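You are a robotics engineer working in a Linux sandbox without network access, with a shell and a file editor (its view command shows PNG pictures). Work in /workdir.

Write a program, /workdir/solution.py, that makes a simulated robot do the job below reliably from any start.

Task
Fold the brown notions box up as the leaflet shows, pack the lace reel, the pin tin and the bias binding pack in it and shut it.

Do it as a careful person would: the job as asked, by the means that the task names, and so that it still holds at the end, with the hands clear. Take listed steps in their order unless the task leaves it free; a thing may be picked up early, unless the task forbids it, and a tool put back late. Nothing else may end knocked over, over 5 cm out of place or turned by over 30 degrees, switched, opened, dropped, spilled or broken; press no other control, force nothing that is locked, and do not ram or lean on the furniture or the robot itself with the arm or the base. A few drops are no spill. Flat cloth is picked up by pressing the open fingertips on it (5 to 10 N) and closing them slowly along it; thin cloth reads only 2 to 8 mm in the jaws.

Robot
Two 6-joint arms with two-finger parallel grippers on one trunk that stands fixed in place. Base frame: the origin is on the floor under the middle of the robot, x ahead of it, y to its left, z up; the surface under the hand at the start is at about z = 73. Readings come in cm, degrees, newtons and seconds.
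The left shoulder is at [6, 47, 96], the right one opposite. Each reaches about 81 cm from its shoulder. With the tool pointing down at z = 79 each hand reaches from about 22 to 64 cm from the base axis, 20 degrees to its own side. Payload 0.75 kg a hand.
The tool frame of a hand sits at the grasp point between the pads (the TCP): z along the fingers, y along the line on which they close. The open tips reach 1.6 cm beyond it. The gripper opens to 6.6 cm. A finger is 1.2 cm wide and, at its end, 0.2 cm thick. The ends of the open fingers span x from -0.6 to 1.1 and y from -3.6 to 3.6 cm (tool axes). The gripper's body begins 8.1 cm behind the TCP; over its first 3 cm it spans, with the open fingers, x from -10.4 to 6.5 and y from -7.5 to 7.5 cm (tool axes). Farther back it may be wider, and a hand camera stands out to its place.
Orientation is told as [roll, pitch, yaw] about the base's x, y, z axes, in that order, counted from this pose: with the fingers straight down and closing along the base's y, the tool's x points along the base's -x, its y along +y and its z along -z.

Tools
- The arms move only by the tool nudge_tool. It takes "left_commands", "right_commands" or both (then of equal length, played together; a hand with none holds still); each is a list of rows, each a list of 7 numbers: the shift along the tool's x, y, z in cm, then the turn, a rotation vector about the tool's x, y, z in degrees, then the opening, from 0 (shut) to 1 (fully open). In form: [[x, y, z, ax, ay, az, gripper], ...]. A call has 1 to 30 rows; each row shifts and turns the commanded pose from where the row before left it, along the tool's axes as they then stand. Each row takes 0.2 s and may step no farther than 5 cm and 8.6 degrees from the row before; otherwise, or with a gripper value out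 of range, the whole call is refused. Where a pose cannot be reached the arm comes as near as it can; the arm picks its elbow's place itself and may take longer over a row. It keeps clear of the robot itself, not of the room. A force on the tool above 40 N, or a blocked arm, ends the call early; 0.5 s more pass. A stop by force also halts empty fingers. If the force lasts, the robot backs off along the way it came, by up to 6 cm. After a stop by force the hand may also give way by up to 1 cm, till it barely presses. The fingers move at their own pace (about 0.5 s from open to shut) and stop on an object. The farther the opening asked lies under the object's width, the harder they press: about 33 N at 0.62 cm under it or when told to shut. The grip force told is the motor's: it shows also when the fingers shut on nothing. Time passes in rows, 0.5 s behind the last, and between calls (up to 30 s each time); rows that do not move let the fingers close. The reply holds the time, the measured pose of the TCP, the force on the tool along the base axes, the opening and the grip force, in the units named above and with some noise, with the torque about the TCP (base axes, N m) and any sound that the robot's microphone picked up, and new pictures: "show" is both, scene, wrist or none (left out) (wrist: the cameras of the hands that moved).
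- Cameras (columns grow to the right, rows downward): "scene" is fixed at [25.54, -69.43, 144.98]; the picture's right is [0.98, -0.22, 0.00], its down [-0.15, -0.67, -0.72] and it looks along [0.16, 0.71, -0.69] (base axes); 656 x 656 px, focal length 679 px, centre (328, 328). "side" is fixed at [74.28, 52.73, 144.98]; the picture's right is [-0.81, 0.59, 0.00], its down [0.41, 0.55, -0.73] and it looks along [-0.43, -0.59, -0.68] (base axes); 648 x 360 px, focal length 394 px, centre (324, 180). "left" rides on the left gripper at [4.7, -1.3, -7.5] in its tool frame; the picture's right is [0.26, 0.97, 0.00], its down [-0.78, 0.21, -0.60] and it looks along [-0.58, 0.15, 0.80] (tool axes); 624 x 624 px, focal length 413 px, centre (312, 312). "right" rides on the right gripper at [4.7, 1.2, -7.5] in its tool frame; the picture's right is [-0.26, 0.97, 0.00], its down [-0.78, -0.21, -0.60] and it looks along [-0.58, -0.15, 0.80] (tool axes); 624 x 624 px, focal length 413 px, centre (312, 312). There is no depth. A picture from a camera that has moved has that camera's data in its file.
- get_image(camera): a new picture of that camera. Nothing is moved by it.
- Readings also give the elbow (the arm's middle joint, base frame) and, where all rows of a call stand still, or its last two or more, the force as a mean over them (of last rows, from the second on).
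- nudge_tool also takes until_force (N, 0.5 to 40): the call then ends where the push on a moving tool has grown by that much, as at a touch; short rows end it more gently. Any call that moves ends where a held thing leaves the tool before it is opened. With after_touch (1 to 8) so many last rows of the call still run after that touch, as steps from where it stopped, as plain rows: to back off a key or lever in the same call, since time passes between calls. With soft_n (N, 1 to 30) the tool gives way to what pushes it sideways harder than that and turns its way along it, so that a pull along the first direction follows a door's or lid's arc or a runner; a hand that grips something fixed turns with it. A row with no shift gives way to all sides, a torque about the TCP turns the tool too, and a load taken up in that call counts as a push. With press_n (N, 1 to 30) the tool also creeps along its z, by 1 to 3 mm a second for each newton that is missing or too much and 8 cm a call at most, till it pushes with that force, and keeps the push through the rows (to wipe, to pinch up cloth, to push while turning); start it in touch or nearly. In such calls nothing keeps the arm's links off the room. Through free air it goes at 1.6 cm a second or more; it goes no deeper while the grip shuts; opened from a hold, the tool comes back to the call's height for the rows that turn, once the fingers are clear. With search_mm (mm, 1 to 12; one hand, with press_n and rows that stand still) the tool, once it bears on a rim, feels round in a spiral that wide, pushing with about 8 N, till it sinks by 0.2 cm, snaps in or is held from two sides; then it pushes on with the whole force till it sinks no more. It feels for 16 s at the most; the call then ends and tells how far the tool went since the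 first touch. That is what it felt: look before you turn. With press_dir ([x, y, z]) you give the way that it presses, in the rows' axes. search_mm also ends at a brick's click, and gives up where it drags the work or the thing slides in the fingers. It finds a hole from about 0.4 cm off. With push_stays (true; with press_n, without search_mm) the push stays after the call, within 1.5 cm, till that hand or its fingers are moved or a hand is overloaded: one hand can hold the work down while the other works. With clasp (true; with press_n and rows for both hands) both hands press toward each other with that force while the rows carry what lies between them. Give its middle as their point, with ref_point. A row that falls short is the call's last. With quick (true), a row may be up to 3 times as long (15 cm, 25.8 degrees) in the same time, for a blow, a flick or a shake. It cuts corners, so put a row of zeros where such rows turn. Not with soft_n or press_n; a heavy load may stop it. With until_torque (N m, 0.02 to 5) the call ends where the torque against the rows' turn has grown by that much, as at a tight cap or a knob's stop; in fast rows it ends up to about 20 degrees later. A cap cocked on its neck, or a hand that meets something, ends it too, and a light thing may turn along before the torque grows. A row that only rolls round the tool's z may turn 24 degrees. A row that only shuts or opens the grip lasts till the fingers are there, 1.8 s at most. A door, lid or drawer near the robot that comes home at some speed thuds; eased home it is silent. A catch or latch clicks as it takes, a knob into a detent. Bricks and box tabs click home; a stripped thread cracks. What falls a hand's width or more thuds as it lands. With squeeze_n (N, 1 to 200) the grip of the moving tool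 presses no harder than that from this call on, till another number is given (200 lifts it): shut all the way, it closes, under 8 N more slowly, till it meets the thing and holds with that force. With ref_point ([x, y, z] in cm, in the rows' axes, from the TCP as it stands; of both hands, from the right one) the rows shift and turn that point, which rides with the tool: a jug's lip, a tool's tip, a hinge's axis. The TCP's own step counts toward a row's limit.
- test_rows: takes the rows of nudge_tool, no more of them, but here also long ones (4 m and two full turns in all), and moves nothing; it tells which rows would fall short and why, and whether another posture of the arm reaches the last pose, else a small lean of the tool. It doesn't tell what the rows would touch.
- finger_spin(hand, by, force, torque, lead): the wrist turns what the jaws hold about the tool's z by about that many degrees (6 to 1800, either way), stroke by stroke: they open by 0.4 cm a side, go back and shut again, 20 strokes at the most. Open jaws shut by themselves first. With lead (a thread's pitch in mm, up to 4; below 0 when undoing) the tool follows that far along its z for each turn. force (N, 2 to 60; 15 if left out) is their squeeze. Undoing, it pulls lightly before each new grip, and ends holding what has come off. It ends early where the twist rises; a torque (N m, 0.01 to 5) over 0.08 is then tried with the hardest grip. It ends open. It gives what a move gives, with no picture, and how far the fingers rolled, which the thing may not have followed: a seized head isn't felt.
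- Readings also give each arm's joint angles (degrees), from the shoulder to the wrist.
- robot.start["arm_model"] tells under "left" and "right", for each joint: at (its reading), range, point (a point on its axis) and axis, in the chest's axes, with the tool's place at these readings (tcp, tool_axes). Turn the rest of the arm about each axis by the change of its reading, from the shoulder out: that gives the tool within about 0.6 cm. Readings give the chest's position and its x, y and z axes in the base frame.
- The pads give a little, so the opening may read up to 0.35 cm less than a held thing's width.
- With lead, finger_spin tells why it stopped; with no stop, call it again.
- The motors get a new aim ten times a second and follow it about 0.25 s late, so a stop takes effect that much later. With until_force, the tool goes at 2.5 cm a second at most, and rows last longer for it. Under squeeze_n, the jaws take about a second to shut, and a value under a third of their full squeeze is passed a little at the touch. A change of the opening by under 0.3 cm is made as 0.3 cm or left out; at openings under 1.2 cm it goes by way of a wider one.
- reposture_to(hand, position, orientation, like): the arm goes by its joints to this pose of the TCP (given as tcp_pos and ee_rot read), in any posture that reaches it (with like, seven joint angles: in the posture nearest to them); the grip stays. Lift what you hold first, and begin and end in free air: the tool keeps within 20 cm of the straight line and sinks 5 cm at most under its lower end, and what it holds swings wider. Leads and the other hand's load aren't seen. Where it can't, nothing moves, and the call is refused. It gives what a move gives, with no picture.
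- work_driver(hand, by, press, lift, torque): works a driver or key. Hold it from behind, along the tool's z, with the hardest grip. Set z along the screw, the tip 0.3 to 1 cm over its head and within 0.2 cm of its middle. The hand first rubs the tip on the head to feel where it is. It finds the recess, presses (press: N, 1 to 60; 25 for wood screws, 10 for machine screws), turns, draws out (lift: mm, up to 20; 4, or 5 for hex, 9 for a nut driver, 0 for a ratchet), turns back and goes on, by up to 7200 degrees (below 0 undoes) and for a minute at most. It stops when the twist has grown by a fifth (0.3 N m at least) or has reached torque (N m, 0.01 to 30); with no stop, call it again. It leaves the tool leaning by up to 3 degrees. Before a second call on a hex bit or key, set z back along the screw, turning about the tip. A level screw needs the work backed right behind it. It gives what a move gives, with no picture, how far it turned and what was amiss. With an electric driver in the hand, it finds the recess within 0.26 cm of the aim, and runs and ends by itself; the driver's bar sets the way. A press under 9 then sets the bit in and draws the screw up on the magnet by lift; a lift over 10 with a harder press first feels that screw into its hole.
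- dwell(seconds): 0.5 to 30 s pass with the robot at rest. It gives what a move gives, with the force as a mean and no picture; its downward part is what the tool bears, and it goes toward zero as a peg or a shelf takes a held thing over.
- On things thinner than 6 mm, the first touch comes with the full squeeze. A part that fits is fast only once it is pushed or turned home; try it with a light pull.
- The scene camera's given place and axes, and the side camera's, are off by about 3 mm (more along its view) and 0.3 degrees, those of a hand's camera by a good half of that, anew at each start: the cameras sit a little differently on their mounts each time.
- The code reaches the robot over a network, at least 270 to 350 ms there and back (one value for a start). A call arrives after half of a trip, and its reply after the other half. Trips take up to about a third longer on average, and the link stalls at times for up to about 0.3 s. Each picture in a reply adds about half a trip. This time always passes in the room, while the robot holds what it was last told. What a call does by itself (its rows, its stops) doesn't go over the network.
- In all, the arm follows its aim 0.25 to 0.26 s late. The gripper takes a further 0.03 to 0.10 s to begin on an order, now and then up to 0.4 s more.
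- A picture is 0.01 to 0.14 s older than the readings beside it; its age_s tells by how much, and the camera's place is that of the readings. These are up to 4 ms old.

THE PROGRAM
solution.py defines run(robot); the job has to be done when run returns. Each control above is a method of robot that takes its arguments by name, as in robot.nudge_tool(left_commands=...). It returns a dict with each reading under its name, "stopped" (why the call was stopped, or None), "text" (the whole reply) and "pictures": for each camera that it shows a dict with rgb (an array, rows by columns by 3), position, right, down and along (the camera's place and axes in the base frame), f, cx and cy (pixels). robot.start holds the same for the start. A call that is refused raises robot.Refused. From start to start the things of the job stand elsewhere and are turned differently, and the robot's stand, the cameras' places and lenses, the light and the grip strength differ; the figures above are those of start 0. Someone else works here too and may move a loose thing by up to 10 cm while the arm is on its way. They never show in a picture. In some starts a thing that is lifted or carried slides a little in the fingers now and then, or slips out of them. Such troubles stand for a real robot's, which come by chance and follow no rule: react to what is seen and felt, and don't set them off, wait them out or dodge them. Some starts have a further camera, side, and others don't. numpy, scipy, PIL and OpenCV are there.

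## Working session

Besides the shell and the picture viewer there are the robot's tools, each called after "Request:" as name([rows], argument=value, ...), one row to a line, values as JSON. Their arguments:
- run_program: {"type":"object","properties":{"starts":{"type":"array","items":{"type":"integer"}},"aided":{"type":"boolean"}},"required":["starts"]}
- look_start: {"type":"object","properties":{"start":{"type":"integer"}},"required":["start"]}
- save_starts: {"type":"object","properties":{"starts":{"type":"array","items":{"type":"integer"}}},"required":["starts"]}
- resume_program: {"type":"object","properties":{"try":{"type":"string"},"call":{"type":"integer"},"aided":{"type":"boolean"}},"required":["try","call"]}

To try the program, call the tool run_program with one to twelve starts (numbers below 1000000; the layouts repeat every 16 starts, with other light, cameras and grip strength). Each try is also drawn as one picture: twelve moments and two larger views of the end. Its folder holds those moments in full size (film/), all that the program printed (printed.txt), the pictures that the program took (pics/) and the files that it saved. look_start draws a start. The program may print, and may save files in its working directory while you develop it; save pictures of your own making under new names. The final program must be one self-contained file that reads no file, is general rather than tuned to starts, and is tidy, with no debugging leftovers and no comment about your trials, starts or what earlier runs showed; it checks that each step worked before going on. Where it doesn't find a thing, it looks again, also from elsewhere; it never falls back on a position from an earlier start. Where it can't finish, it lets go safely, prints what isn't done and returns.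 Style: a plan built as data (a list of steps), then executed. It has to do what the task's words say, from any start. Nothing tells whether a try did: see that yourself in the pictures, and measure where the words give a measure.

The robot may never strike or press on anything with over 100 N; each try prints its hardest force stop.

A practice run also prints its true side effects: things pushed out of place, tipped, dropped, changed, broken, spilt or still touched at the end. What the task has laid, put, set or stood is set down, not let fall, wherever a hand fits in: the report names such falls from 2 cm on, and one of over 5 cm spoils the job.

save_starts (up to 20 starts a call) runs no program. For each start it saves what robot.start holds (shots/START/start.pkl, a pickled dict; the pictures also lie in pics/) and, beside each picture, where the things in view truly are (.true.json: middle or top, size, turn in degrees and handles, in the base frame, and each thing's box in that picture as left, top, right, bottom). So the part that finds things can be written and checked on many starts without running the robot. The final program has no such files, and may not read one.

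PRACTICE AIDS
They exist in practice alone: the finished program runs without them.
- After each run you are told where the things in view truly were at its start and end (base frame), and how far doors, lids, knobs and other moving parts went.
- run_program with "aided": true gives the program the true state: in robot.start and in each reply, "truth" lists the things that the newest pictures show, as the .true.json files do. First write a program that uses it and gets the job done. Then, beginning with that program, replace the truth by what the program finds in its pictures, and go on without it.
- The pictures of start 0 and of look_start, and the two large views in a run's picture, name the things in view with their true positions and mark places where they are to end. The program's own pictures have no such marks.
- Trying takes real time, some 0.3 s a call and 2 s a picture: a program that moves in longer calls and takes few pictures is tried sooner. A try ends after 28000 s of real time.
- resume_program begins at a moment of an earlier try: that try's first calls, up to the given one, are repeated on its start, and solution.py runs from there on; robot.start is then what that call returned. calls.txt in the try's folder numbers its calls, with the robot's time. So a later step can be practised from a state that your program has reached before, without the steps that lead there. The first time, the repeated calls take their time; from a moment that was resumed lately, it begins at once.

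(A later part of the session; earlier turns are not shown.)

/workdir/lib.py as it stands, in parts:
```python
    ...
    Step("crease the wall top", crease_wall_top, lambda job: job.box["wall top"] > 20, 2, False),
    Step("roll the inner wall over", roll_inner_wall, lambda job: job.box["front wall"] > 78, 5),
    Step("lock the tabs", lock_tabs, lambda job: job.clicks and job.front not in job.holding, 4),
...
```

```bash
cd /workdir; for d in runs/11[23]_start*/ runs/121_start*/; do echo "== $d $(grep -h 'crease the wal' $d/trace.txt 2>/dev/null | grep -oE 'w=[0-9.]+ g=[0-9.]+' | tr '\n' ' ')  | ear grips: $(grep -h 'fold the near \|fold the front' $d/trace.txt 2>/dev/null| grep -oE 'w=0\.[0-9]+ g=[23][0-9.]+' | tail -4| tr '\n' ' ')"; done; cat src/30_vision.py
```

```text
== runs/112_start0/ w=2.98 g=0.0 w=0.25 g=33.0 w=0.21 g=33.3 w=2.98 g=0.0 w=2.98 g=0.1 w=6.57 g=0.0   | ear grips: w=0.19 g=32.8 w=0.21 g=32.3 w=0.19 g=32.8 w=0.19 g=33.1 
== runs/112_start10/   | ear grips: 
== runs/112_start11/ w=2.99 g=0.1 w=0.39 g=26.6 w=0.36 g=27.0 w=2.99 g=0.1 w=2.99 g=0.0 w=6.59 g=0.0   | ear grips: w=0.22 g=27.2 w=0.2 g=26.9 w=0.2 g=27.4 w=0.2 g=27.1 
== runs/112_start12/   | ear grips: 
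== runs/112_start13/ w=2.98 g=0.1 w=0.43 g=26.0 w=0.37 g=26.2 w=2.98 g=0.0 w=2.98 g=0.0 w=6.6 g=0.1   | ear grips: w=0.19 g=26.1 w=0.22 g=25.6 w=0.19 g=26.4 w=0.19 g=26.2 
== runs/112_start2/ w=3.01 g=0.0 w=0.42 g=26.3 w=0.35 g=25.7 w=2.98 g=0.1 w=2.98 g=0.0 w=6.58 g=0.0   | ear grips: w=0.19 g=25.8 w=0.22 g=26.0 w=0.19 g=26.0 w=0.19 g=26.4 
== runs/112_start3/   | ear grips: 
== runs/112_start8/   | ear grips: 
== runs/113_start1/ w=2.98 g=0.1 w=0.42 g=32.4 w=0.29 g=33.2 w=2.98 g=0.1 w=2.98 g=0.0 w=6.58 g=0.0   | ear grips: w=0.19 g=32.6 w=0.19 g=32.8 w=0.18 g=32.6 w=0.18 g=32.6 
== runs/113_start10/ w=2.97 g=0.2 w=0.41 g=33.5 w=0.25 g=33.3 w=2.97 g=0.1 w=2.97 g=0.0 w=6.55 g=0.1   | ear grips: w=0.18 g=32.7 w=0.21 g=33.2 w=0.18 g=32.9 w=0.18 g=32.3 
== runs/113_start12/ w=3.0 g=0.0 w=0.44 g=24.2 w=0.28 g=25.3 w=2.96 g=0.0 w=2.96 g=0.1 w=6.56 g=0.0   | ear grips: w=0.24 g=25.1 w=0.2 g=25.0 w=0.2 g=25.7 w=0.2 g=24.8 
== runs/113_start3/ w=3.0 g=0.0 w=0.51 g=26.4 w=0.31 g=27.1 w=2.96 g=0.1 w=2.96 g=0.0 w=6.55 g=0.0   | ear grips: w=0.2 g=26.5 w=0.2 g=27.2 w=0.2 g=26.9 w=0.2 g=26.8 
== runs/113_start4/ w=2.97 g=0.0 w=0.36 g=32.7 w=0.36 g=33.3 w=3.0 g=0.0 w=3.0 g=0.0 w=6.6 g=0.1   | ear grips: w=0.2 g=33.4 w=0.2 g=33.0 w=0.17 g=33.4 w=0.17 g=33.1 
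== runs/113_start5/ w=2.97 g=0.0 w=0.39 g=26.9 w=0.36 g=26.7 w=2.97 g=0.0 w=2.97 g=0.0 w=6.57 g=0.1   | ear grips: w=0.21 g=26.8 w=0.21 g=26.3 w=0.18 g=26.9 w=0.18 g=27.2 
== runs/113_start6/ w=2.98 g=0.1 w=0.47 g=27.0 w=0.29 g=26.7 w=2.98 g=0.1 w=2.98 g=0.0 w=6.57 g=0.1   | ear grips: w=0.21 g=26.7 w=0.21 g=27.0 w=0.19 g=27.2 w=0.19 g=27.2 
== runs/113_start8/ w=2.97 g=0.1 w=0.38 g=33.1 w=0.32 g=32.7 w=2.97 g=0.1 w=2.97 g=0.0 w=6.56 g=0.0   | ear grips: w=0.19 g=32.2 w=0.19 g=33.0 w=0.19 g=32.9 w=0.19 g=32.9 
== runs/121_start14/ w=2.98 g=0.0 w=0.35 g=33.2 w=0.37 g=33.3 w=2.97 g=0.0 w=2.97 g=0.0 w=6.57 g=0.1 w=2.97 g=0.1 w=0.23 g=33.0 w=0.23 g=32.9 w=0.22 g=33.3 w=0.35 g=32.8 w=3.03 g=0.0 w=3.03 g=0.0 w=6.6 g=0.1   | ear grips: w=0.19 g=32.9 w=0.2 g=32.7 w=0.18 g=33.2 w=0.18 g=33.0 
== runs/121_start15/ w=3.0 g=0.1 w=0.46 g=33.1 w=0.23 g=32.8 w=3.04 g=0.1 w=3.04 g=0.1 w=6.6 g=0.0 w=3.0 g=0.1 w=0.26 g=33.3 w=0.26 g=32.5 w=0.26 g=32.8 w=0.26 g=32.7 w=2.97 g=0.0 w=2.97 g=0.1 w=6.57 g=0.1   | ear grips: w=0.2 g=33.3 w=0.2 g=32.9 w=0.17 g=33.0 w=0.17 g=32.2 
== runs/121_start22/ w=3.0 g=0.0 w=0.42 g=25.2 w=0.36 g=25.6 w=3.0 g=0.0 w=3.0 g=0.1 w=6.6 g=0.1 w=3.0 g=0.1 w=0.26 g=25.5 w=0.26 g=25.3 w=0.26 g=25.1 w=0.34 g=24.7 w=3.04 g=0.0 w=3.04 g=0.1 w=6.6 g=0.0   | ear grips: w=0.21 g=25.1 w=0.23 g=24.8 w=0.2 g=24.9 w=0.2 g=24.8 
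== runs/121_start26/ w=2.97 g=0.0 w=0.45 g=30.1 w=0.24 g=30.2 w=3.04 g=0.1 w=3.04 g=0.0 w=6.61 g=0.0 w=3.01 g=0.1 w=0.28 g=30.3 w=0.28 g=30.0 w=0.28 g=30.0 w=0.28 g=29.8 w=2.97 g=0.0 w=2.97 g=0.1 w=6.58 g=0.1   | ear grips: w=0.17 g=29.6 w=0.21 g=30.4 w=0.17 g=30.3 w=0.17 g=30.6 
== runs/121_start32/ w=2.96 g=0.1 w=0.44 g=21.2 w=0.4 g=21.5 w=3.04 g=0.1 w=3.04 g=0.1 w=6.6 g=0.1 w=3.0 g=0.1 w=0.28 g=21.0 w=0.32 g=20.5 w=0.36 g=20.4 w=3.04 g=0.1 w=3.04 g=0.0 w=6.6 g=0.0   | ear grips: w=0.2 g=20.9 w=0.24 g=21.0 w=0.2 g=21.0 w=0.2 g=21.2 
== runs/121_start43/ w=2.96 g=0.0 w=0.42 g=25.9 w=0.38 g=26.4 w=3.0 g=0.0 w=3.0 g=0.1 w=6.61 g=0.1 w=3.0 g=0.1 w=0.3 g=26.3 w=0.27 g=26.4 w=0.27 g=25.8 w=0.38 g=25.8 w=2.96 g=0.0 w=2.96 g=0.0 w=6.57 g=0.0   | ear grips: w=0.23 g=25.7 w=0.23 g=26.1 w=0.19 g=26.0 w=0.19 g=26.1 
== runs/121_start7/ w=2.99 g=0.0 w=0.38 g=32.3 w=0.38 g=32.0 w=2.99 g=0.1 w=2.99 g=0.1 w=6.58 g=0.1 w=2.99 g=0.1 w=0.26 g=32.3 w=0.23 g=32.3 w=0.26 g=31.8 w=0.35 g=32.0 w=2.99 g=0.1 w=2.99 g=0.0 w=6.58 g=0.0   | ear grips: w=0.2 g=32.1 w=0.2 g=32.1 w=0.17 g=31.6 w=0.17 g=32.5 
== runs/121_start9/ w=2.99 g=0.0 w=0.36 g=29.8 w=0.34 g=30.0 w=2.99 g=0.0 w=2.99 g=0.1 w=6.58 g=0.0 w=2.99 g=0.1 w=0.29 g=30.4 w=0.26 g=30.6 w=0.26 g=29.6 w=0.34 g=29.9 w=3.02 g=0.0 w=3.02 g=0.0 w=6.6 g=0.1   | ear grips: w=0.18 g=29.6 w=0.21 g=30.1 w=0.18 g=29.9 w=0.18 g=30.2 


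# ---------------------------------------------------------------------------------- pictures

Camera = namedtuple("Camera", "position axes")
Edges = namedtuple("Edges", "index side pixel normal weight")
DIRECTIONS = 16
FINGER_HULL = [(x, y, TIP - depth) for depth, low, high, back in ((0, -0.5, 0.85, 0.3), (6.7, -2.9, 2.9, 3.0))
               for x in (low, high) for y in (-0.1, back)]


class View:
    """A picture with its camera. For a hand camera the pose follows the arm's calibration."""

    def __init__(self, picture, arm=None):
        self.rgb = np.asarray(picture["rgb"])
        self.focal = picture["f"]
        self.centre = np.array([picture["cx"], picture["cy"]]) - 0.5
        axes = np.column_stack([picture["right"], picture["down"], picture["along"]])
        self.given = Camera(np.array(picture["position"], float), Rotation.from_matrix(axes).as_matrix())
        self.arm = arm
        if arm:
            self.joints, self.width = arm.joints(), arm.width
            self.tool = arm.forward(self.joints)

    def mount(self, shift):
        """A hand camera in the tool's frame."""
        position, axes = self.tool
        return Camera(axes.T @ (self.given.position - position) + shift, axes.T @ self.given.axes)

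    def camera(self, errors=None):
        if not self.arm:
            return self.given
        errors = self.arm.errors if errors is None else errors
        position, axes = self.arm.forward(self.joints + errors[:6])
        mount, turned = self.mount(self.arm.camera_shift), axes @ turn(errors[6:])
        return Camera(position + TIP * axes[:, 2] + turned @ (mount.position - TIP * UP), turned @ mount.axes)

    @cached_property
    def fingers(self):
        """The part of the picture that the hand's own fingers cover."""
        mask = np.zeros(self.rgb.shape[:2], np.uint8)
        for side in (-1, 1) if self.arm else ():
            corners = (np.array(FINGER_HULL) + [0, self.width / 2, 0]) * [1, side, 1]
            pixels = self.project(corners, self.mount(self.arm.camera_shift))
            cv2.fillConvexPoly(mask, cv2.convexHull(np.int32(pixels)), 1)
        return cv2.dilate(mask, np.ones((9, 9), np.uint8))

    def project(self, points, camera):
        local = (points - camera.position) @ camera.axes
        return local[..., :2] / np.maximum(local[..., 2:], 0.3) * self.focal + self.centre

    def cells(self, pixels):
        """The rows and columns of pixels."""
        height, width = self.rgb.shape[:2]
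        column = np.clip(np.rint(pixels[..., 0]), 0, width - 1).astype(int)
        row = np.clip(np.rint(pixels[..., 1]), 0, height - 1).astype(int)
        return row, column

    def shows(self, cells):
        """Which cells lie in the picture and clear of the fingers."""
        (row, column), (height, width) = cells, self.rgb.shape[:2]
        return (column > 3) & (row > 3) & (column < width - 4) & (row < height - 4) & (self.fingers[cells] == 0)

    @cached_property
    def colours(self):
        """Masks for the colours of the table, the card and the three goods."""
        r, g, b = np.moveaxis(cv2.GaussianBlur(self.rgb.astype(np.float32), (0, 0), 1.0), 2, 0)
        table = (g - r > 0.06 * (g + r) + 1) & (g > 0.72 * b)
        glare = np.minimum(np.minimum(r, g), b) > 215
        return {"table": table,
                "card": ((r - b > 0.05 * (r + b) + 2) & (g > 0.62 * r) & (g > b)) | (glare & ~table),
                "red": (r > 1.35 * g + 8) & (r > 1.2 * b) & (b > 0.75 * g),
                "purple": (b > 1.2 * g + 6) & (r > 1.03 * g),
                "pale": ~table & (np.minimum(np.minimum(r, g), b) > 0.7 * np.maximum(r, b)) & (r > 85)}

    @cached_property
    def contours(self):
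        """Edge pixels with their normals, each once for either sense."""
        image = cv2.GaussianBlur(np.sqrt(self.rgb.astype(np.float32)) * 16, (0, 0), 1.1)
        dx, dy = cv2.Sobel(image, cv2.CV_32F, 1, 0), cv2.Sobel(image, cv2.CV_32F, 0, 1)
        strongest = np.argmax(dx * dx + dy * dy, 2)[..., None]
        dx, dy = (np.take_along_axis(d, strongest, 2)[..., 0] for d in (dx, dy))
        found = cv2.Canny(dx.astype(np.int16), dy.astype(np.int16), 18, 36, L2gradient=True)
        row, column = np.nonzero(found)
        normal = np.c_[dx[row, column], dy[row, column]]
        normal /= np.linalg.norm(normal, axis=1)[:, None]
        return np.tile(np.c_[column, row], (2, 1)).astype(float), np.vstack([normal, -normal])

    def outlines(self, mask):
        """The edges that have the given mask on their inner side."""
        pixel, normal = self.contours
        keep = mask[self.cells(pixel - 3 * normal)] & self.shows(self.cells(pixel))
        return Outlines(pixel[keep], normal[keep], mask.shape)

    @cached_property
    def card(self):
        return self.outlines(self.colours["card"])

    @cached_property
    def things(self):
        return self.outlines(~self.colours["table"])

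    @cached_property
    def dark(self):
        """The edges that are darker on their inner side."""
        (pixel, normal), light = self.contours, cv2.GaussianBlur(self.rgb, (0, 0), 1.0).max(2).astype(int)
        keep = light[self.cells(pixel - 3 * normal)] + 8 < light[self.cells(pixel + 3 * normal)]
        return Outlines(pixel[keep], normal[keep], light.shape)

    def sample(self, colour, points):
        """Which points in the room show this colour, and which of them are in view at all."""
        cells = self.cells(self.project(points, self.camera()))
        shown = self.shows(cells)
        return self.colours[colour][cells] & shown, shown


class Outlines:
    """Directed edges of a picture, ready to be searched."""

    def __init__(self, pixel, normal, shape):
        self.pixel, self.normal, self.shape = pixel, normal, shape

    @staticmethod
    def direction(normal):
        return atan(normal[..., 1], normal[..., 0]) * DIRECTIONS / 360

    @cached_property
    def distances(self):
        """For each direction, how far every pixel is from an edge that faces this way."""
        maps = []
        for number in range(DIRECTIONS):
            near = np.abs(wrap((self.direction(self.normal) - number) * 360 / DIRECTIONS)) < 22
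            blank = np.ones(self.shape, np.uint8)
            blank[tuple(self.pixel[near].astype(int).T[::-1])] = 0
            maps.append(cv2.distanceTransform(blank, cv2.DIST_L2, 3).clip(0, 250).astype(np.uint8))
        return np.array(maps)

    def distance(self, cells, normal):
        return self.distances[(np.rint(self.direction(normal)).astype(int) % DIRECTIONS, *cells)].astype(np.float32)

    def nearest(self, pixel, normal, gate):
        """The edge pixels that match the given ones, and which of those have a match."""
        if not len(self.pixel) or not len(pixel):
            return pixel, np.zeros(len(pixel), bool)
        scale = 2 * gate
        tree = cKDTree(np.c_[self.pixel, scale * self.normal])
        distance, index = tree.query(np.c_[pixel, scale * normal], distance_upper_bound=1.2 * gate)
        return self.pixel[np.minimum(index, len(self.pixel) - 1)], np.isfinite(distance)


# ---------------------------------------------------------------------------------- seeing the box

def panel_frames(box):
    frames = [box.frame(name) for name in PANELS]
    return np.array([axes for axes, _ in frames]), np.array([origin for _, origin in frames])


def edge_points(box, index, side):
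    """Where edge samples are in the room, on the panel's inner (side 1) or outer (side -1) face."""
    axes, origin = (part[EDGE_PANEL[index]] for part in panel_frames(box))
    return origin + np.einsum("nij,nj->ni", axes, EDGE_POINT[index] + SKIN * side[:, None] * UP)


def hidden(box, points, owner, eye):
    """Which points lie behind another panel, seen from the eye."""
    covered = np.zeros(len(points), bool)
    for number, (name, panel) in enumerate(PANELS.items()):
        axes, origin = box.frame(name)
        start, ends = (eye - origin) @ axes, (points - origin) @ axes
        through = np.nonzero((ends[:, 2] * np.sign(start[2]) < -0.05) & (owner != number) & ~covered)[0]
        hit = start[:2] + (ends[through, :2] - start[:2]) * (start[2] / (start[2] - ends[through, 2:]))
        sides = np.roll(panel.outline, -1, 0) - panel.outline
        offset = hit[:, None] - panel.outline
        covered[through] = (sides[:, 0] * offset[..., 1] - sides[:, 1] * offset[..., 0] > 0).all(1)
    return covered


def box_edges(box, view, camera, crop=True):
    """The edges of the box that a view should show."""
    folded = np.array([abs(angle) > 40 for angle in box.angles.values()])
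    index = np.nonzero((EDGE_CREASE == 0) | folded[EDGE_CREASE])[0]
    axes = panel_frames(box)[0][EDGE_PANEL[index]]
    face, outward = axes[:, :, 2], np.einsum("nij,nj->ni", axes, EDGE_NORMAL[index])
    sight = camera.position - edge_points(box, index, np.zeros(len(index)))
    sight /= np.linalg.norm(sight, axis=1)[:, None]
    facing, free = (sight * face).sum(1), EDGE_CREASE[index] == 0
    side = np.where(facing > 0, 1.0, -1.0)
    rim = free & ((sight * outward).sum(1) > 0.45)
    index, side, face, outward = (np.concatenate([a, b[rim]]) for a, b in (
        (index, index), (side, -side), (face, face), (outward, outward)))
    weight = np.r_[np.where(free & ~rim, 1.0, 0.4), np.ones(rim.sum())]
    points = edge_points(box, index, side)
    pixel = view.project(points, camera)
    tangent = view.project(points + 0.05 * np.cross(face, outward), camera) - pixel
    length = np.linalg.norm(tangent, axis=1) + 1e-9
    away = view.project(points + 0.05 * (outward + 0.3 * side[:, None] * face), camera) - pixel
    away[:len(rim)] = (view.project(points + 0.05 * outward, camera) - pixel)[:len(rim)]
    normal = tangent[:, ::-1] * [1, -1] / length[:, None]
    normal *= np.where((normal * away).sum(1) < 0, -1, 1)[:, None]
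    keep = ~hidden(box, points, EDGE_PANEL[index], camera.position)
    if crop:
        keep &= view.shows(view.cells(pixel)) & (length > 0.06)
    return Edges(index[keep], side[keep], pixel[keep], normal[keep], weight[keep])


def agreement(view, pixel, normal, weight, blur):
    """How well model edges lie on the card's edges in a view: the gain and the weight that counted."""
    cells, inner = view.cells(pixel), view.cells(pixel - 4 * normal)
    counted = weight * view.shows(cells) * (view.colours["card"][inner] | view.colours["table"][inner])
    return (counted * np.exp(-0.5 * (view.card.distance(cells, normal) / blur) ** 2)).sum(-1), counted.sum(-1)


def box_agreement(box, views, names=NAMES, blur=2.5):
    total = np.zeros(2)
    for view in views:
        edges = box_edges(box, view, view.camera())
        chosen = np.isin(EDGE_PANEL[edges.index], [NAMES.index(name) for name in names])
        total += agreement(view, edges.pixel[chosen], edges.normal[chosen], edges.weight[chosen], blur)
    return total


def search_place(box, views, places, blur):
    """The best of many places for the box as it is folded. The blur is in cm."""
    score = np.zeros(len(places))
    for view in views:
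        camera = view.camera()
        edges = box_edges(box, view, camera, crop=False)
        chosen = np.nonzero(edges.weight == 1)[0]
        chosen = chosen[::len(chosen) // 110 + 1]
        index, side = edges.index[chosen], edges.side[chosen]
        home = box.moved((0, 0, 0))
        points = edge_points(home, index, side)
        outward = np.einsum("nij,nj->ni", panel_frames(home)[0][EDGE_PANEL[index]], EDGE_NORMAL[index])
        tangent = np.cross(panel_frames(home)[0][EDGE_PANEL[index], :, 2] * side[:, None], outward)
        scale = view.focal / np.linalg.norm(box.point("floor", 0, 0) - camera.position)
        for yaw in np.unique(places[:, 2]):
            rows = np.nonzero(places[:, 2] == yaw)[0]
            spot = points @ turn(UP * yaw).T + (places[rows] * [1, 1, 0])[:, None]
            pixel = view.project(spot, camera)
            step = view.project(spot + 0.05 * tangent @ turn(UP * yaw).T, camera) - pixel
            normal = step[..., ::-1] * [-1, 1] / (np.linalg.norm(step, axis=-1, keepdims=True) + 1e-9)
            gain, counted = agreement(view, pixel, normal, 1.0, blur * scale)
            score[rows] += gain - 0.4 * counted
    return box.moved(places[np.argmax(score)])


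def register(views, state, spread, gates, first=0.0):
    """Fit parameters so that the box's edges meet those of the views.

    state maps the parameters to the box and the views' cameras; spread says how far from zero each
    is expected to be. The gates are the pixel distances within which edges are paired, round by round.
    """
    values = np.zeros(len(spread)) + first
    for gate in gates:
        box, cameras = state(values)
        pairs = []
        for view, camera in zip(views, cameras):
            edges = box_edges(box, view, camera)
            target, paired = view.card.nearest(edges.pixel, edges.normal, gate)
            pairs.append(Edges(*(part[paired] for part in edges._replace(pixel=target))))

        def misfit(trial):
            box, cameras = state(trial)
            return np.concatenate([
                ((view.project(edge_points(box, pair.index, pair.side), camera) - pair.pixel) * pair.normal).sum(1)
                for view, camera, pair in zip(views, cameras, pairs)])

        error = misfit(values)
        slope = np.array([misfit(values + 0.01 * step) - error for step in np.diag(spread)]).T / 0.01
        weight = np.concatenate([pair.weight for pair in pairs]) / (1 + (3 * error / gate) ** 2) / (1 + gate)
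        curvature = slope.T @ (weight[:, None] * slope) + np.eye(len(spread))
        values -= spread * np.linalg.solve(curvature, slope.T @ (weight * error) + values / spread)
    return values


def search_angle(box, views, name, low, high):
    """The box with the angle of one crease that suits the views best."""
    def score(angle):
        gain, counted = box_agreement(box.bent({name: angle}), views, blur=4.0)
        return gain - 0.4 * counted - 0.02 * abs(angle - box[name])

    return box.bent({name: max(np.arange(low, high + 1, 3.0), key=score)})


def fit_box(box, views, shift=0.5, bend=1.5, loose=(), gates=(14, 10, 7, 5, 4, 3, 3)):
    """Refine the place of the box and its angles; the loose creases may change more than the rest."""
    cameras = [view.camera() for view in views]
    names = [name for name in NAMES[1:] if name in loose or box[name]] if bend else []

    def state(values):
        return Box(box.place + values[:3], box.angles | {
            name: box[name] + value for name, value in zip(names, values[3:])}), cameras

    spread = np.r_[shift, shift, 3 * shift, [8.0 if name in loose else bend for name in names]]
    return state(register(views, state, spread, gates))[0]


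def find_blank(views):
    """Search the whole table for the flat blank."""
    places = grid(np.arange(28, 60, 1.5), np.arange(-30, 30, 1.5), np.arange(-90, 270, 6.0))
    box = search_place(Box((42, 0, 0)), views, places, 1.3)
    return fit_box(box, views, shift=2.0)
```

```bash
cd /workdir; grep -h "roll the inner" runs/121_start32/trace.txt | grep ' r rows' | sed 's/roll the inner //; s/pn= //' | cut -c1-130; echo; grep -h "roll the inner" runs/121_start43/trace.txt | grep ' r rows' | sed 's/roll the inner //; s/pn= //' | cut -c1-130;
```

```text
374 r rows=2 tip=[ 32.36 -25.43  88.04] off=[ 0.02 -0.12  0.06] rot=[ 0.2 -0.1 -0. ] F=[ 2.  2. -2.] w=6.6 g=0.0  
376 r rows=12 tip=[ 43.05 -29.77  81.87] off=[ 0.1  -0.19  0.06] rot=[-0.1 -0.3  0.4] F=[2. 0. 4.] w=6.6 g=0.0  
377 r rows=6 tip=[ 42.65 -26.99  78.32] off=[-0.34  0.03 -0.22] rot=[-0.5  0.5  0.4] F=[-8. -2.  4.] w=6.6 g=0.1  
378 r rows=19 tip=[ 43.11 -20.51  78.3 ] off=[-0.04 -0.26 -0.34] rot=[-0.1  0.4 -0.1] F=[-1. -4. -7.] w=4.92 g=1.3  
379 r rows=21 tip=[ 42.89 -19.64  76.08] off=[-0.27  0.07 -0.13] rot=[-0.1  0.2  0.3] F=[-7. -6.  6.] w=4.08 g=0.2  
380 r rows=7 tip=[ 43.28 -20.29  75.49] off=[0.13 0.07 0.53] rot=[-0.2  0.   0.5] F=[-3. -1.  0.] w=2.52 g=1.4 stopped in row 7 (r
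382 r rows=12 tip=[ 43.61 -20.18  75.34] off=[0.44 0.98 1.19] rot=[ 1.1 -1.3  0.8] F=[ 4.  4. 11.] w=1.84 g=19.1  
383 r rows=12 tip=[ 43.44 -20.07  74.82] off=[0.27 1.09 0.97] rot=[ 1.  -1.3  0.6] F=[0. 3. 8.] w=2.0 g=19.5  
384 r rows=12 tip=[ 43.39 -20.14  74.57] off=[0.23 1.03 0.92] rot=[ 0.9 -1.1  0.5] F=[5. 7. 7.] w=2.0 g=18.3  
385 r rows=8 tip=[ 43.26 -20.86  77.33] off=[0.11 0.32 0.68] rot=[ 0.3 -0.5  0.2] F=[-1.  0. -5.] w=6.56 g=0.1  
386 r rows=8 tip=[ 43.28 -21.01  95.56] off=[0.13 0.17 0.56] rot=[ 0.6 -0.8  0.2] F=[ 1.  0. -6.] w=6.56 g=0.1  
387 r rows=0 tip=[ 43.08 -21.28  95.09] off=[-0.05 -0.09  0.09] rot=[ 0.  -0.1 -0.1] F=[1. 2. 5.] w=6.56 g=0.1  
392 r rows=6 tip=[ 32.43 -25.2   88.02] off=[0.15 0.06 0.05] rot=[-0.1 -0.4 -0.1] F=[ 8.  7. -1.] w=6.56 g=0.0  
394 r rows=11 tip=[ 43.74 -25.11  82.07] off=[-0.04 -0.08  0.09] rot=[-0.2 -0.5  0.2] F=[ 2. -0.  3.] w=6.56 g=0.0  
395 r rows=6 tip=[ 43.48 -22.93  77.32] off=[-0.24  0.01 -0.02] rot=[-0.1 -0.2  0.6] F=[-4. -1.  4.] w=6.56 g=0.3  
396 r rows=16 tip=[ 43.46 -19.    76.84] off=[-0.16 -0.63 -0.39] rot=[-0.5  0.6 -0.5] F=[-11. -11.   3.] w=4.16 g=1.8  
397 r rows=10 tip=[ 43.58 -18.96  75.9 ] off=[-0.04 -0.64 -0.31] rot=[-0.7  0.7 -0.6] F=[ -8. -10.   7.] w=4.16 g=2.4  
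398 r rows=7 tip=[ 43.82 -19.37  75.7 ] off=[ 0.18 -0.4   0.74] rot=[-0.8  0.3 -0.5] F=[-3. -3. -1.] w=3.08 g=2.4 stopped in row 4
400 r rows=3 tip=[ 44.38 -18.96  75.69] off=[ 0.7  -0.02  0.73] rot=[ 0.5 -1.1  0.2] F=[-3. -3.  0.] w=2.44 g=3.1 stopped in row 3
402 r rows=12 tip=[ 44.47 -18.79  75.46] off=[0.76 0.96 1.31] rot=[ 1.3 -1.8  0.8] F=[ 6.  6. 10.] w=1.72 g=19.8  
403 r rows=12 tip=[ 43.97 -18.57  74.77] off=[0.26 1.18 0.92] rot=[ 1.3 -1.4  0.9] F=[3. 6. 4.] w=1.8 g=17.7  
404 r rows=12 tip=[ 43.91 -18.66  74.55] off=[0.22 1.09 0.9 ] rot=[ 1.1 -0.9  0.7] F=[5. 7. 6.] w=1.76 g=16.9  
405 r rows=8 tip=[ 44.03 -19.61  77.35] off=[0.34 0.17 0.7 ] rot=[ 0.3 -0.8 -0.3] F=[ 5.  2. -7.] w=6.6 g=0.0  
406 r rows=8 tip=[ 43.6  -19.81  95.53] off=[-0.09 -0.04  0.53] rot=[ 0.5 -0.6  0.1] F=[ 1.  0. -6.] w=6.6 g=0.1  
407 r rows=0 tip=[ 43.61 -19.91  94.99] off=[-0.05 -0.12 -0.01] rot=[-0.1  0.2 -0. ] F=[-8. -6. -2.] w=6.6 g=0.1  
412 r rows=8 tip=[ 31.83 -24.19  87.58] off=[0.02 0.14 0.11] rot=[ 0.   0.1 -0.1] F=[ 8.  8. -2.] w=6.6 g=0.1  
414 r rows=12 tip=[ 44.35 -23.64  81.68] off=[-0.17 -0.12 -0.18] rot=[-0.4  0.4  0. ] F=[-2. -0.  3.] w=6.6 g=0.0  
415 r rows=6 tip=[ 44.34 -22.09  76.83] off=[-0.12  0.22 -0.03] rot=[-0.3 -0.4  0.4] F=[1. 1. 4.] w=6.6 g=0.0  
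416 r rows=15 tip=[ 44.   -18.39  76.91] off=[-0.24  0.01 -0.05] rot=[-0.   0.4  0.1] F=[-8. -8.  2.] w=3.92 g=1.1  
417 r rows=10 tip=[ 44.11 -18.36  76.01] off=[-0.13 -0.07 -0.2 ] rot=[-0.3  0.4 -0. ] F=[-6. -7.  7.] w=3.92 g=1.4  
418 r rows=7 tip=[ 44.46 -19.01  75.31] off=[ 0.17 -0.08  0.36] rot=[-0.  -0.2  0.5] F=[-6. -4.  0.] w=2.4 g=1.4 stopped in row 7 
420 r rows=12 tip=[ 44.85 -18.96  75.18] off=[0.49 0.79 1.02] rot=[ 0.8 -1.4  0.9] F=[5. 6. 9.] w=1.64 g=16.7  
421 r rows=12 tip=[ 44.7  -18.87  74.83] off=[0.35 0.88 0.98] rot=[ 0.8 -1.   0.5] F=[5. 5. 6.] w=1.72 g=15.6  
422 r rows=12 tip=[ 44.63 -18.81  74.65] off=[0.27 0.93 1.  ] rot=[ 1.  -1.1  0.7] F=[-2.  0.  7.] w=1.6 g=18.5  
423 r rows=8 tip=[ 44.6  -19.41  77.39] off=[0.25 0.34 0.74] rot=[ 0.5 -0.9 -0. ] F=[ 2.  2. -6.] w=6.56 g=0.0  
424 r rows=8 tip=[ 44.45 -19.65  95.66] off=[0.1  0.11 0.66] rot=[ 0.6 -0.9 -0. ] F=[ 1.  0. -6.] w=6.56 g=0.1  
425 r rows=0 tip=[ 44.26 -19.77  95.1 ] off=[-0.07 -0.    0.1 ] rot=[ 0.1 -0.  -0.1] F=[ 1. -0.  3.] w=6.56 g=0.0  
430 r rows=7 tip=[ 33.81 -24.46  88.03] off=[0.02 0.16 0.05] rot=[-0.1  0.1 -0. ] F=[ 9.  8. -1.] w=6.56 g=0.0  
432 r rows=10 tip=[ 45.44 -22.77  81.76] off=[ 0.16 -0.17  0.02] rot=[-0.1 -0.2 -0.1] F=[2. 1. 4.] w=6.56 g=0.1  
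433 r rows=6 tip=[ 45.04 -21.33  76.74] off=[-0.13  0.18  0.07] rot=[-0.3 -0.4  0.4] F=[ 1. -0.  5.] w=6.6 g=0.4  
434 r rows=15 tip=[ 44.54 -17.77  76.7 ] off=[-0.26  0.   -0.17] rot=[0.1 0.4 0.1] F=[-10.  -8.   2.] w=3.76 g=0.7  
435 r rows=11 tip=[ 44.65 -17.65  76.01] off=[-0.13 -0.05 -0.2 ] rot=[ 0.   0.4 -0. ] F=[ -9. -10.   4.] w=4.12 g=0.9  
436 r rows=7 tip=[ 45.07 -18.53  75.39] off=[ 0.21 -0.27  0.43] rot=[-0.4  0.  -0. ] F=[-2. -2. -0.] w=2.2 g=2.5 stopped in row 7 
438 r rows=12 tip=[ 45.46 -18.33  75.22] off=[0.49 0.72 1.07] rot=[ 1.1 -1.4  0.5] F=[1. 1. 6.] w=1.6 g=16.6  
439 r rows=12 tip=[ 45.27 -18.25  74.89] off=[0.3  0.79 1.04] rot=[ 1.  -1.3  0.5] F=[1. 2. 7.] w=1.64 g=16.5  
440 r rows=12 tip=[ 45.26 -18.1   74.7 ] off=[0.29 0.95 1.05] rot=[ 1.  -1.3  0.8] F=[4. 4. 8.] w=1.64 g=14.3  
441 r rows=8 tip=[ 44.99 -18.61  77.36] off=[0.04 0.45 0.71] rot=[ 0.6 -0.6  0.2] F=[ 0.  1. -7.] w=6.56 g=0.0  
442 r rows=8 tip=[ 44.85 -18.9   95.86] off=[-0.11  0.16  0.86] rot=[ 0.5 -0.8  0.2] F=[-0.  1. -5.] w=6.56 g=0.0  
443 r rows=0 tip=[ 44.98 -18.96  95.03] off=[0.04 0.11 0.03] rot=[ 0.2 -0.2  0.2] F=[-0. -0.  3.] w=6.56 g=0.1  
448 r rows=8 tip=[ 33.48 -24.42  87.46] off=[ 0.04  0.08 -0.  ] rot=[-0.2  0.1 -0.1] F=[ 8.  7. -2.] w=6.56 g=0.1  
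450 r rows=10 tip=[ 45.78 -22.23  81.63] off=[-0.01 -0.27 -0.  ] rot=[-0.3  0.1  0.2] F=[-2. -0.  4.] w=6.56 g=0.1  
451 r rows=6 tip=[ 45.48 -20.69  76.69] off=[-0.19  0.22  0.14] rot=[-0.2 -0.3  0.4] F=[-1.  0.  5.] w=6.56 g=0.8  
452 r rows=15 tip=[ 44.9  -17.22  76.65] off=[-0.31  0.08 -0.13] rot=[ 0.   0.2 -0. ] F=[-9. -9.  4.] w=3.72 g=0.8  
453 r rows=10 tip=[ 44.91 -17.06  76.  ] off=[-0.27  0.08 -0.21] rot=[-0.1  0.6  0.1] F=[-7. -7.  5.] w=4.08 g=0.7  
454 r rows=7 tip=[ 45.38 -17.66  75.39] off=[0.1  0.12 0.43] rot=[ 0.  -0.3  0.2] F=[ 1. -2.  8.] w=2.48 g=3.5  
455 r rows=12 tip=[ 45.55 -18.09  74.75] off=[0.15 0.5  0.6 ] rot=[ 0.6 -0.7  0.3] F=[ 5.  4. 13.] w=1.6 g=17.4  
456 r rows=12 tip=[ 45.23 -18.48  73.9 ] off=[-0.15  0.14  0.05] rot=[-0.1  0.1  0.4] F=[-7. -3.  6.] w=0.84 g=19.5  

287 r rows=2 tip=[ 31.83 -25.03  87.98] off=[-0.17  0.1  -0.  ] rot=[ 0.  -0.1  0.1] F=[ 4.  4. -3.] w=6.57 g=0.2  
289 r rows=12 tip=[ 42.5  -29.82  81.51] off=[ 0.07  0.09 -0.07] rot=[-0.1 -0.   0.2] F=[ 1. -1.  4.] w=6.57 g=0.1  
290 r rows=6 tip=[ 42.52 -26.86  78.46] off=[-0.07  0.07 -0.05] rot=[-0.4  0.2  0.2] F=[-6. -1.  4.] w=6.57 g=0.0  
291 r rows=19 tip=[ 42.85 -20.55  78.24] off=[-0.11 -0.21 -0.31] rot=[-0.3  0.4 -0.3] F=[-0. -4. -7.] w=4.9 g=0.8  
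292 r rows=20 tip=[ 42.79 -19.78  76.07] off=[-0.19  0.06 -0.14] rot=[0.1 0.3 0.1] F=[-5. -5.  5.] w=3.91 g=0.2  
293 r rows=7 tip=[ 43.05 -20.47  75.28] off=[0.1  0.04 0.32] rot=[-0.2  0.   0.2] F=[-2. -4. 11.] w=2.39 g=7.2  
294 r rows=12 tip=[ 43.16 -20.8   74.45] off=[0.24 0.51 0.3 ] rot=[ 0.6 -0.5  0.2] F=[2. 2. 9.] w=1.67 g=17.4  
295 r rows=12 tip=[ 42.9  -21.1   73.88] off=[-0.01  0.23  0.03] rot=[-0.   0.   0.4] F=[3. 3. 5.] w=0.84 g=18.5  
```

```bash
cd /workdir; for s in 121_start14 121_start15 121_start7 121_start9 121_start22 121_start26 113_start3 113_start5 113_start12 113_start1; do echo == $s; grep -hE "roll the inner|lock the tabs" runs/$s/trace.txt | grep -E 'w=(0\.[6-9]|1\.|2\.[0-4])' | sed 's/roll the inner //; s/pn= //' | cut -c1-130 | head -12; done
```

```text
== 121_start14
277 r rows=7 tip=[ 43.77 -19.96  75.53] off=[0.11 0.16 0.58] rot=[ 0.1 -0.1  0.2] F=[-2. -2.  0.] w=2.24 g=3.1 stopped in row 7 (r
279 r rows=12 tip=[ 44.13 -20.08  75.22] off=[0.42 0.85 1.07] rot=[ 1.2 -1.4  0.5] F=[8. 7. 7.] w=1.2 g=23.3  
280 r rows=12 tip=[ 43.95 -19.87  74.75] off=[0.24 1.06 0.9 ] rot=[ 1.  -1.3  1. ] F=[2. 3. 5.] w=0.82 g=33.5  
284 lock the tabs r rows=10 tip=[ 43.88 -12.72  74.76] off=[0.36 0.37 0.61] rot=[ 0.5 -0.7  0.1] F=[2. 2. 7.] w=0.82 g=32.9  
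288 lock the tabs r rows=4 tip=[ 43.88 -12.68  74.72] off=[0.36 0.41 0.57] rot=[ 0.5 -0.7  0. ] F=[4. 4. 8.] w=0.87 g=11.5  
292 lock the tabs r rows=4 tip=[ 43.92 -12.81  74.6 ] off=[0.4  0.28 0.45] rot=[ 0.4 -0.6  0. ] F=[ 3.  2. 11.] w=0.89 g=12.2  cli
293 lock the tabs r rows=8 tip=[ 43.86 -12.84  74.62] off=[0.35 0.25 0.47] rot=[ 0.3 -0.5  0. ] F=[-2. -1. -1.] w=2.48 g=0.1  
== 121_start15
293 r rows=7 tip=[ 43.73 -20.76  75.41] off=[ 0.16 -0.03  0.46] rot=[-0.2 -0.2  0.2] F=[-1. -2.  0.] w=2.24 g=3.5 stopped in row 7
295 r rows=12 tip=[ 44.03 -20.7   75.23] off=[0.43 0.82 1.08] rot=[ 1.2 -1.5  0.5] F=[ 0.  2. 11.] w=1.55 g=24.8  
296 r rows=12 tip=[ 43.83 -20.86  74.64] off=[0.25 0.67 0.79] rot=[ 0.9 -0.7  0.8] F=[4. 4. 6.] w=0.82 g=28.1  
300 lock the tabs r rows=10 tip=[ 43.69 -12.88  74.64] off=[0.18 0.21 0.49] rot=[ 0.4 -0.3 -0.2] F=[-4. -4.  6.] w=0.82 g=27.9  
304 lock the tabs r rows=4 tip=[ 43.7  -12.84  74.61] off=[0.19 0.25 0.46] rot=[ 0.4 -0.4 -0.1] F=[-4. -5.  5.] w=0.86 g=10.8  
307 lock the tabs r rows=6 tip=[ 43.77 -12.9   74.61] off=[0.27 0.19 0.46] rot=[ 0.3 -0.3 -0.2] F=[-5. -5. -0.] w=2.48 g=0.1  
== 121_start7
292 r rows=7 tip=[ 43.44 -20.22  75.3 ] off=[0.03 0.2  0.34] rot=[ 0.3 -0.4  0.4] F=[-3. -2.  0.] w=2.41 g=1.7 stopped in row 7 (r
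294 r rows=12 tip=[ 43.78 -20.48  74.97] off=[0.36 0.74 0.82] rot=[ 0.9 -1.1  0.8] F=[6. 6. 7.] w=0.87 g=12.9  
298 lock the tabs r rows=10 tip=[ 43.77 -12.85  74.95] off=[0.25 0.24 0.8 ] rot=[ 0.3 -0.9 -0. ] F=[-0.  1. 11.] w=0.87 g=12.8  
302 lock the tabs r rows=4 tip=[ 43.78 -12.85  74.95] off=[0.26 0.25 0.8 ] rot=[ 0.2 -0.8 -0. ] F=[-8. -7. 10.] w=0.87 g=12.6  
306 lock the tabs r rows=6 tip=[ 43.87 -12.79  74.83] off=[0.35 0.29 0.68] rot=[ 0.6 -0.6 -0.1] F=[0. 2. 1.] w=2.49 g=0.0  
== 121_start9
318 r rows=7 tip=[ 42.26 -20.59  75.56] off=[0.01 0.14 0.6 ] rot=[-0.  -0.2  0.5] F=[-0. -0.  1.] w=2.29 g=4.3 stopped in row 7 (r
320 r rows=12 tip=[ 42.62 -20.65  75.29] off=[0.39 0.88 1.14] rot=[ 1.  -1.1  0.6] F=[ 1.  3. 11.] w=1.64 g=27.3  
321 r rows=12 tip=[ 42.57 -20.59  74.73] off=[0.34 0.94 0.88] rot=[ 1.2 -1.3  0.5] F=[4. 4. 9.] w=1.61 g=21.3  
322 r rows=12 tip=[ 42.52 -20.75  74.46] off=[0.3  0.78 0.81] rot=[ 1.  -1.   1.1] F=[-0.  2.  8.] w=0.83 g=22.6  
326 lock the tabs r rows=10 tip=[ 43.76 -13.06  74.48] off=[0.26 0.04 0.33] rot=[ 0.1 -0.2 -0.2] F=[-4. -4.  5.] w=0.83 g=22.7  
330 lock the tabs r rows=4 tip=[ 43.77 -13.04  74.46] off=[0.27 0.06 0.31] rot=[ 0.1 -0.2 -0.1] F=[-3. -3.  4.] w=0.83 g=22.6  
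334 lock the tabs r rows=6 tip=[ 43.79 -13.02  74.47] off=[0.29 0.08 0.32] rot=[-0.  -0.1  0. ] F=[-4. -3.  0.] w=2.47 g=0.1  
== 121_start22
363 l rows=12 tip=[44.82 17.77 75.27] off=[ 0.46 -0.86  1.12] rot=[-1.1 -1.4 -0.9] F=[ 1. -1.  6.] w=1.78 g=22.1  
364 l rows=12 tip=[44.65 17.77 74.99] off=[ 0.29 -0.87  1.14] rot=[-1.1 -1.3 -0.5] F=[ 7. -5.  8.] w=1.86 g=20.7  
365 l rows=12 tip=[44.57 17.79 74.77] off=[ 0.22 -0.85  1.11] rot=[-1.  -1.2 -0.7] F=[ 4. -4. 10.] w=1.8 g=22.8  
379 l rows=7 tip=[44.93 17.31 75.16] off=[0.42 0.28 0.2 ] rot=[ 0.1 -0.4 -0.1] F=[ 3. -1.  1.] w=2.48 g=2.9 stopped in row 7 (left
381 l rows=12 tip=[45.1  17.43 75.13] off=[ 0.56 -0.41  0.98] rot=[-0.7 -1.1 -0.4] F=[ 3. -2.  7.] w=1.71 g=17.7  
382 l rows=12 tip=[45.02 17.34 74.88] off=[ 0.48 -0.49  1.03] rot=[-1.  -1.2 -0.3] F=[ 6. -5.  9.] w=1.66 g=20.7  
383 l rows=12 tip=[45.04 17.39 74.79] off=[ 0.5  -0.45  1.14] rot=[-0.9 -1.1 -0.4] F=[ 5. -5.  9.] w=1.53 g=18.2  
397 l rows=7 tip=[45.14 16.97 75.15] off=[0.27 0.05 0.2 ] rot=[-0.  -0.3 -0.1] F=[ 3. -2.  1.] w=2.35 g=3.2 stopped in row 7 (left
399 l rows=12 tip=[45.47 17.06 75.12] off=[ 0.53 -0.66  0.97] rot=[-1.  -1.5 -0.5] F=[ 1. -1.  4.] w=1.51 g=19.1  
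400 l rows=12 tip=[45.22 16.99 74.82] off=[ 0.28 -0.73  0.97] rot=[-1.1 -1.4 -0.7] F=[10. -8.  5.] w=1.3 g=16.2  
401 l rows=12 tip=[45.03 16.99 74.57] off=[ 0.11 -0.74  0.92] rot=[-0.7 -0.9 -1.1] F=[ 6. -6.  8.] w=0.85 g=24.9  
405 lock the tabs l rows=8 tip=[43.55 12.96 74.62] off=[ 0.04 -0.14  0.47] rot=[-0.1 -0.4 -0.3] F=[-9.  9.  3.] w=0.82 g=24.9  
== 121_start26
345 r rows=7 tip=[ 44.66 -19.93  75.27] off=[0.18 0.17 0.31] rot=[ 0.  -0.3  0.3] F=[5. 4. 0.] w=2.38 g=4.2 stopped in row 7 (righ
347 r rows=12 tip=[ 44.79 -20.01  75.19] off=[0.28 0.89 1.04] rot=[ 1.4 -1.   0.6] F=[5. 5. 8.] w=1.85 g=25.0  
348 r rows=12 tip=[ 44.75 -19.98  74.77] off=[0.24 0.93 0.92] rot=[ 1.1 -1.   0.5] F=[4. 4. 9.] w=1.89 g=25.0  
349 r rows=12 tip=[ 44.76 -20.1   74.54] off=[0.25 0.81 0.89] rot=[ 1.1 -1.   0.5] F=[6. 5. 6.] w=1.68 g=20.5  
363 r rows=7 tip=[ 44.82 -20.02  75.  ] off=[ 0.34 -0.58  0.05] rot=[-0.3 -0.3  0.1] F=[5. 4. 1.] w=2.24 g=1.7 stopped in row 7 (r
365 r rows=12 tip=[ 45.   -19.96  75.04] off=[0.5  0.29 0.89] rot=[ 0.7 -0.9  0.5] F=[6. 3. 6.] w=1.57 g=19.0  
366 r rows=12 tip=[ 44.96 -19.91  74.7 ] off=[0.46 0.33 0.85] rot=[ 0.6 -1.   0.9] F=[4. 2. 9.] w=0.84 g=27.6  
370 lock the tabs r rows=9 tip=[ 43.66 -12.85  74.72] off=[0.14 0.24 0.57] rot=[ 0.4 -0.6  0.2] F=[-10.  -8.   6.] w=0.84 g=27.1  
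374 lock the tabs r rows=4 tip=[ 43.71 -12.79  74.7 ] off=[0.19 0.3  0.55] rot=[ 0.4 -0.5  0.2] F=[-9. -8.  6.] w=0.88 g=13.6  
376 lock the tabs r rows=6 tip=[ 43.79 -12.88  74.63] off=[0.28 0.21 0.48] rot=[ 0.4 -0.6  0.1] F=[ 2.  2. -1.] w=2.48 g=0.0  
== 113_start3
273 r rows=7 tip=[ 42.81 -20.38  75.18] off=[0.14 0.06 0.22] rot=[ 0.3 -0.3  0.2] F=[-0.  0. -0.] w=2.46 g=1.8 stopped in row 7 (r
275 r rows=12 tip=[ 43.14 -20.55  75.04] off=[0.48 0.71 0.89] rot=[ 0.8 -1.1  0.7] F=[6. 6. 7.] w=0.86 g=20.3  
279 lock the tabs r rows=10 tip=[ 43.89 -12.83  75.01] off=[0.36 0.26 0.86] rot=[ 0.4 -0.8 -0.1] F=[-4. -4.  9.] w=0.86 g=19.8  
283 lock the tabs r rows=4 tip=[ 43.89 -12.83  75.  ] off=[0.37 0.26 0.85] rot=[ 0.4 -0.8 -0.1] F=[-3. -4. 10.] w=0.86 g=19.2  
287 lock the tabs r rows=4 tip=[ 43.92 -12.91  74.63] off=[0.41 0.19 0.48] rot=[ 0.2 -0.6  0. ] F=[-3. -3. 14.] w=0.9 g=11.5  clic
== 113_start5
293 r rows=7 tip=[ 43.64 -20.65  75.41] off=[ 0.15 -0.02  0.46] rot=[ 0.1 -0.3  0. ] F=[-3. -1. -0.] w=2.22 g=3.9 stopped in row 7
295 r rows=12 tip=[ 43.92 -20.63  75.22] off=[0.43 0.81 1.07] rot=[ 1.1 -1.3  0.6] F=[ 5.  5. 10.] w=1.77 g=23.5  
296 r rows=12 tip=[ 43.96 -20.67  75.19] off=[0.47 0.77 1.33] rot=[ 1.2 -1.3  0.4] F=[-1. -0. 12.] w=1.68 g=22.9  
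297 r rows=12 tip=[ 43.75 -20.65  74.6 ] off=[0.28 0.79 0.95] rot=[ 0.9 -0.8  0.6] F=[ 3.  4. 11.] w=1.68 g=22.0  
313 r rows=4 tip=[ 44.27 -19.21  75.67] off=[0.62 0.07 0.72] rot=[ 0.5 -0.9  0.1] F=[-3. -2. -2.] w=2.43 g=1.9 stopped in row 4 (r
315 r rows=12 tip=[ 44.38 -19.3   75.3 ] off=[0.72 0.78 1.15] rot=[ 1.6 -1.7  0.8] F=[7. 6. 8.] w=1.47 g=23.2  
316 r rows=12 tip=[ 43.91 -19.12  74.61] off=[0.25 0.97 0.76] rot=[ 1.  -1.2  1. ] F=[7. 8. 3.] w=1.41 g=17.1  
317 r rows=12 tip=[ 43.78 -19.07  74.39] off=[0.14 1.02 0.73] rot=[ 1.2 -0.9  1.6] F=[-0.  3.  5.] w=0.84 g=26.6  
321 lock the tabs r rows=9 tip=[ 43.6  -12.92  74.41] off=[0.09 0.16 0.26] rot=[ 0.4 -0.2  0.1] F=[-9. -9.  4.] w=0.84 g=26.9  
325 lock the tabs r rows=4 tip=[ 43.68 -12.87  74.38] off=[0.17 0.22 0.23] rot=[ 0.3 -0.5  0.4] F=[1. 0. 3.] w=0.87 g=11.4  
328 lock the tabs r rows=6 tip=[ 43.7  -12.91  74.43] off=[0.19 0.18 0.28] rot=[ 0.2 -0.3 -0.1] F=[-3. -2. -2.] w=2.49 g=0.2  
== 113_start12
289 r rows=12 tip=[ 42.28 -20.48  75.18] off=[0.29 1.22 1.03] rot=[ 1.1 -1.7  1.1] F=[8. 8. 9.] w=1.84 g=22.4  
290 r rows=12 tip=[ 42.3  -20.53  75.02] off=[0.32 1.17 1.17] rot=[ 1.  -1.4  0.8] F=[ 4.  5. 11.] w=1.8 g=22.0  
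291 r rows=12 tip=[ 42.32 -20.64  74.46] off=[0.34 1.07 0.81] rot=[ 1.  -1.5  0.7] F=[6. 7. 4.] w=1.68 g=18.2  
305 r rows=7 tip=[ 42.29 -20.75  75.11] off=[-0.02 -0.09  0.15] rot=[-0.2  0.   0.2] F=[-3. -5.  6.] w=2.48 g=2.7  
306 r rows=12 tip=[ 42.35 -21.14  74.48] off=[0.06 0.33 0.33] rot=[ 0.3 -0.4  0.4] F=[ 1.  2. 14.] w=1.56 g=15.6  
307 r rows=12 tip=[ 42.07 -21.4   73.72] off=[-0.21  0.09 -0.13] rot=[-0.2  0.1  0.5] F=[4. 3. 7.] w=0.84 g=22.3  
310 lock the tabs r rows=10 tip=[ 43.25 -13.28  73.78] off=[-0.24 -0.17 -0.37] rot=[-0.4  0.4 -0. ] F=[-9. -8.  6.] w=0.84 g=22.8 
314 lock the tabs r rows=4 tip=[ 43.26 -13.24  73.76] off=[-0.23 -0.13 -0.39] rot=[-0.4  0.5 -0.1] F=[-5. -6.  4.] w=0.88 g=10.4  
317 lock the tabs r rows=6 tip=[ 43.51 -13.06  73.69] off=[0.01 0.04 0.03] rot=[ 0.1  0.  -0.1] F=[-1. -1.  3.] w=2.48 g=0.0  
== 113_start1
238 r rows=7 tip=[ 43.67 -20.33  75.54] off=[0.08 0.07 0.58] rot=[ 0.  -0.5  0.2] F=[-0. -4. 14.] w=2.4 g=10.7  
239 r rows=12 tip=[ 43.68 -20.93  74.36] off=[0.1  0.29 0.21] rot=[ 0.4 -0.5  0.3] F=[ 5.  5. 10.] w=0.83 g=27.2  
242 lock the tabs r rows=10 tip=[ 43.86 -13.38  74.38] off=[ 0.35 -0.28  0.23] rot=[ 0.1 -0.3 -0.5] F=[-8. -8. 13.] w=0.83 g=28.2 
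246 lock the tabs r rows=4 tip=[ 43.87 -13.36  74.38] off=[ 0.36 -0.26  0.23] rot=[ 0.  -0.2 -0.5] F=[-7. -8. 12.] w=0.86 g=11.2  
249 lock the tabs r rows=6 tip=[ 43.48 -13.07  74.13] off=[-0.02  0.03 -0.02] rot=[-0.1  0.2  0. ] F=[-0. -2.  2.] w=2.48 g=0.0  
```

```bash
cd /workdir; cat runs/113_start*/trace.txt runs/121_start*/trace.txt | grep 'stopped in' | awk '{print $2,$3,$4}' | sort | uniq -c; grep -h -B1 -A3 'stopped in' runs/121_start7/trace.txt | cut -c1-150 | head -90
```

```text
     11 crease the far
     12 crease the nea
      6 fold the far
      2 fold the near
      4 lay the blank
     27 roll the inner
      1 set the far
      1 shut the lid
291 roll the inner r rows=18 pn= tip=[ 43.13 -19.51  76.2 ] off=[-0.28  0.25 -0.  ] rot=[ 0.2 -0.1  0.4] F=[-3. -3.  8.] w=4.12 g=0.1  
292 roll the inner r rows=7 pn= tip=[ 43.44 -20.22  75.3 ] off=[0.03 0.2  0.34] rot=[ 0.3 -0.4  0.4] F=[-3. -2.  0.] w=2.41 g=1.7 stopped in row 7 (ri
293 roll the inner l rows=2 pn= tip=[ 37.94 -11.9   77.44] off=[-0.1  -0.04 -0.3 ] rot=[-0.1 -0.2 -0.3] F=[-0. -1. 11.] w=4.64 g=0.0  
294 roll the inner r rows=12 pn= tip=[ 43.78 -20.48  74.97] off=[0.36 0.74 0.82] rot=[ 0.9 -1.1  0.8] F=[6. 6. 7.] w=0.87 g=12.9  
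295 lock the tabs l rows=6 pn= tip=[ 38.2  -12.15  83.14] off=[ 0.15 -0.28  1.11] rot=[-1.  -0.9  0.1] F=[  9. -10.  -8.] w=4.81 g=0.1  
```

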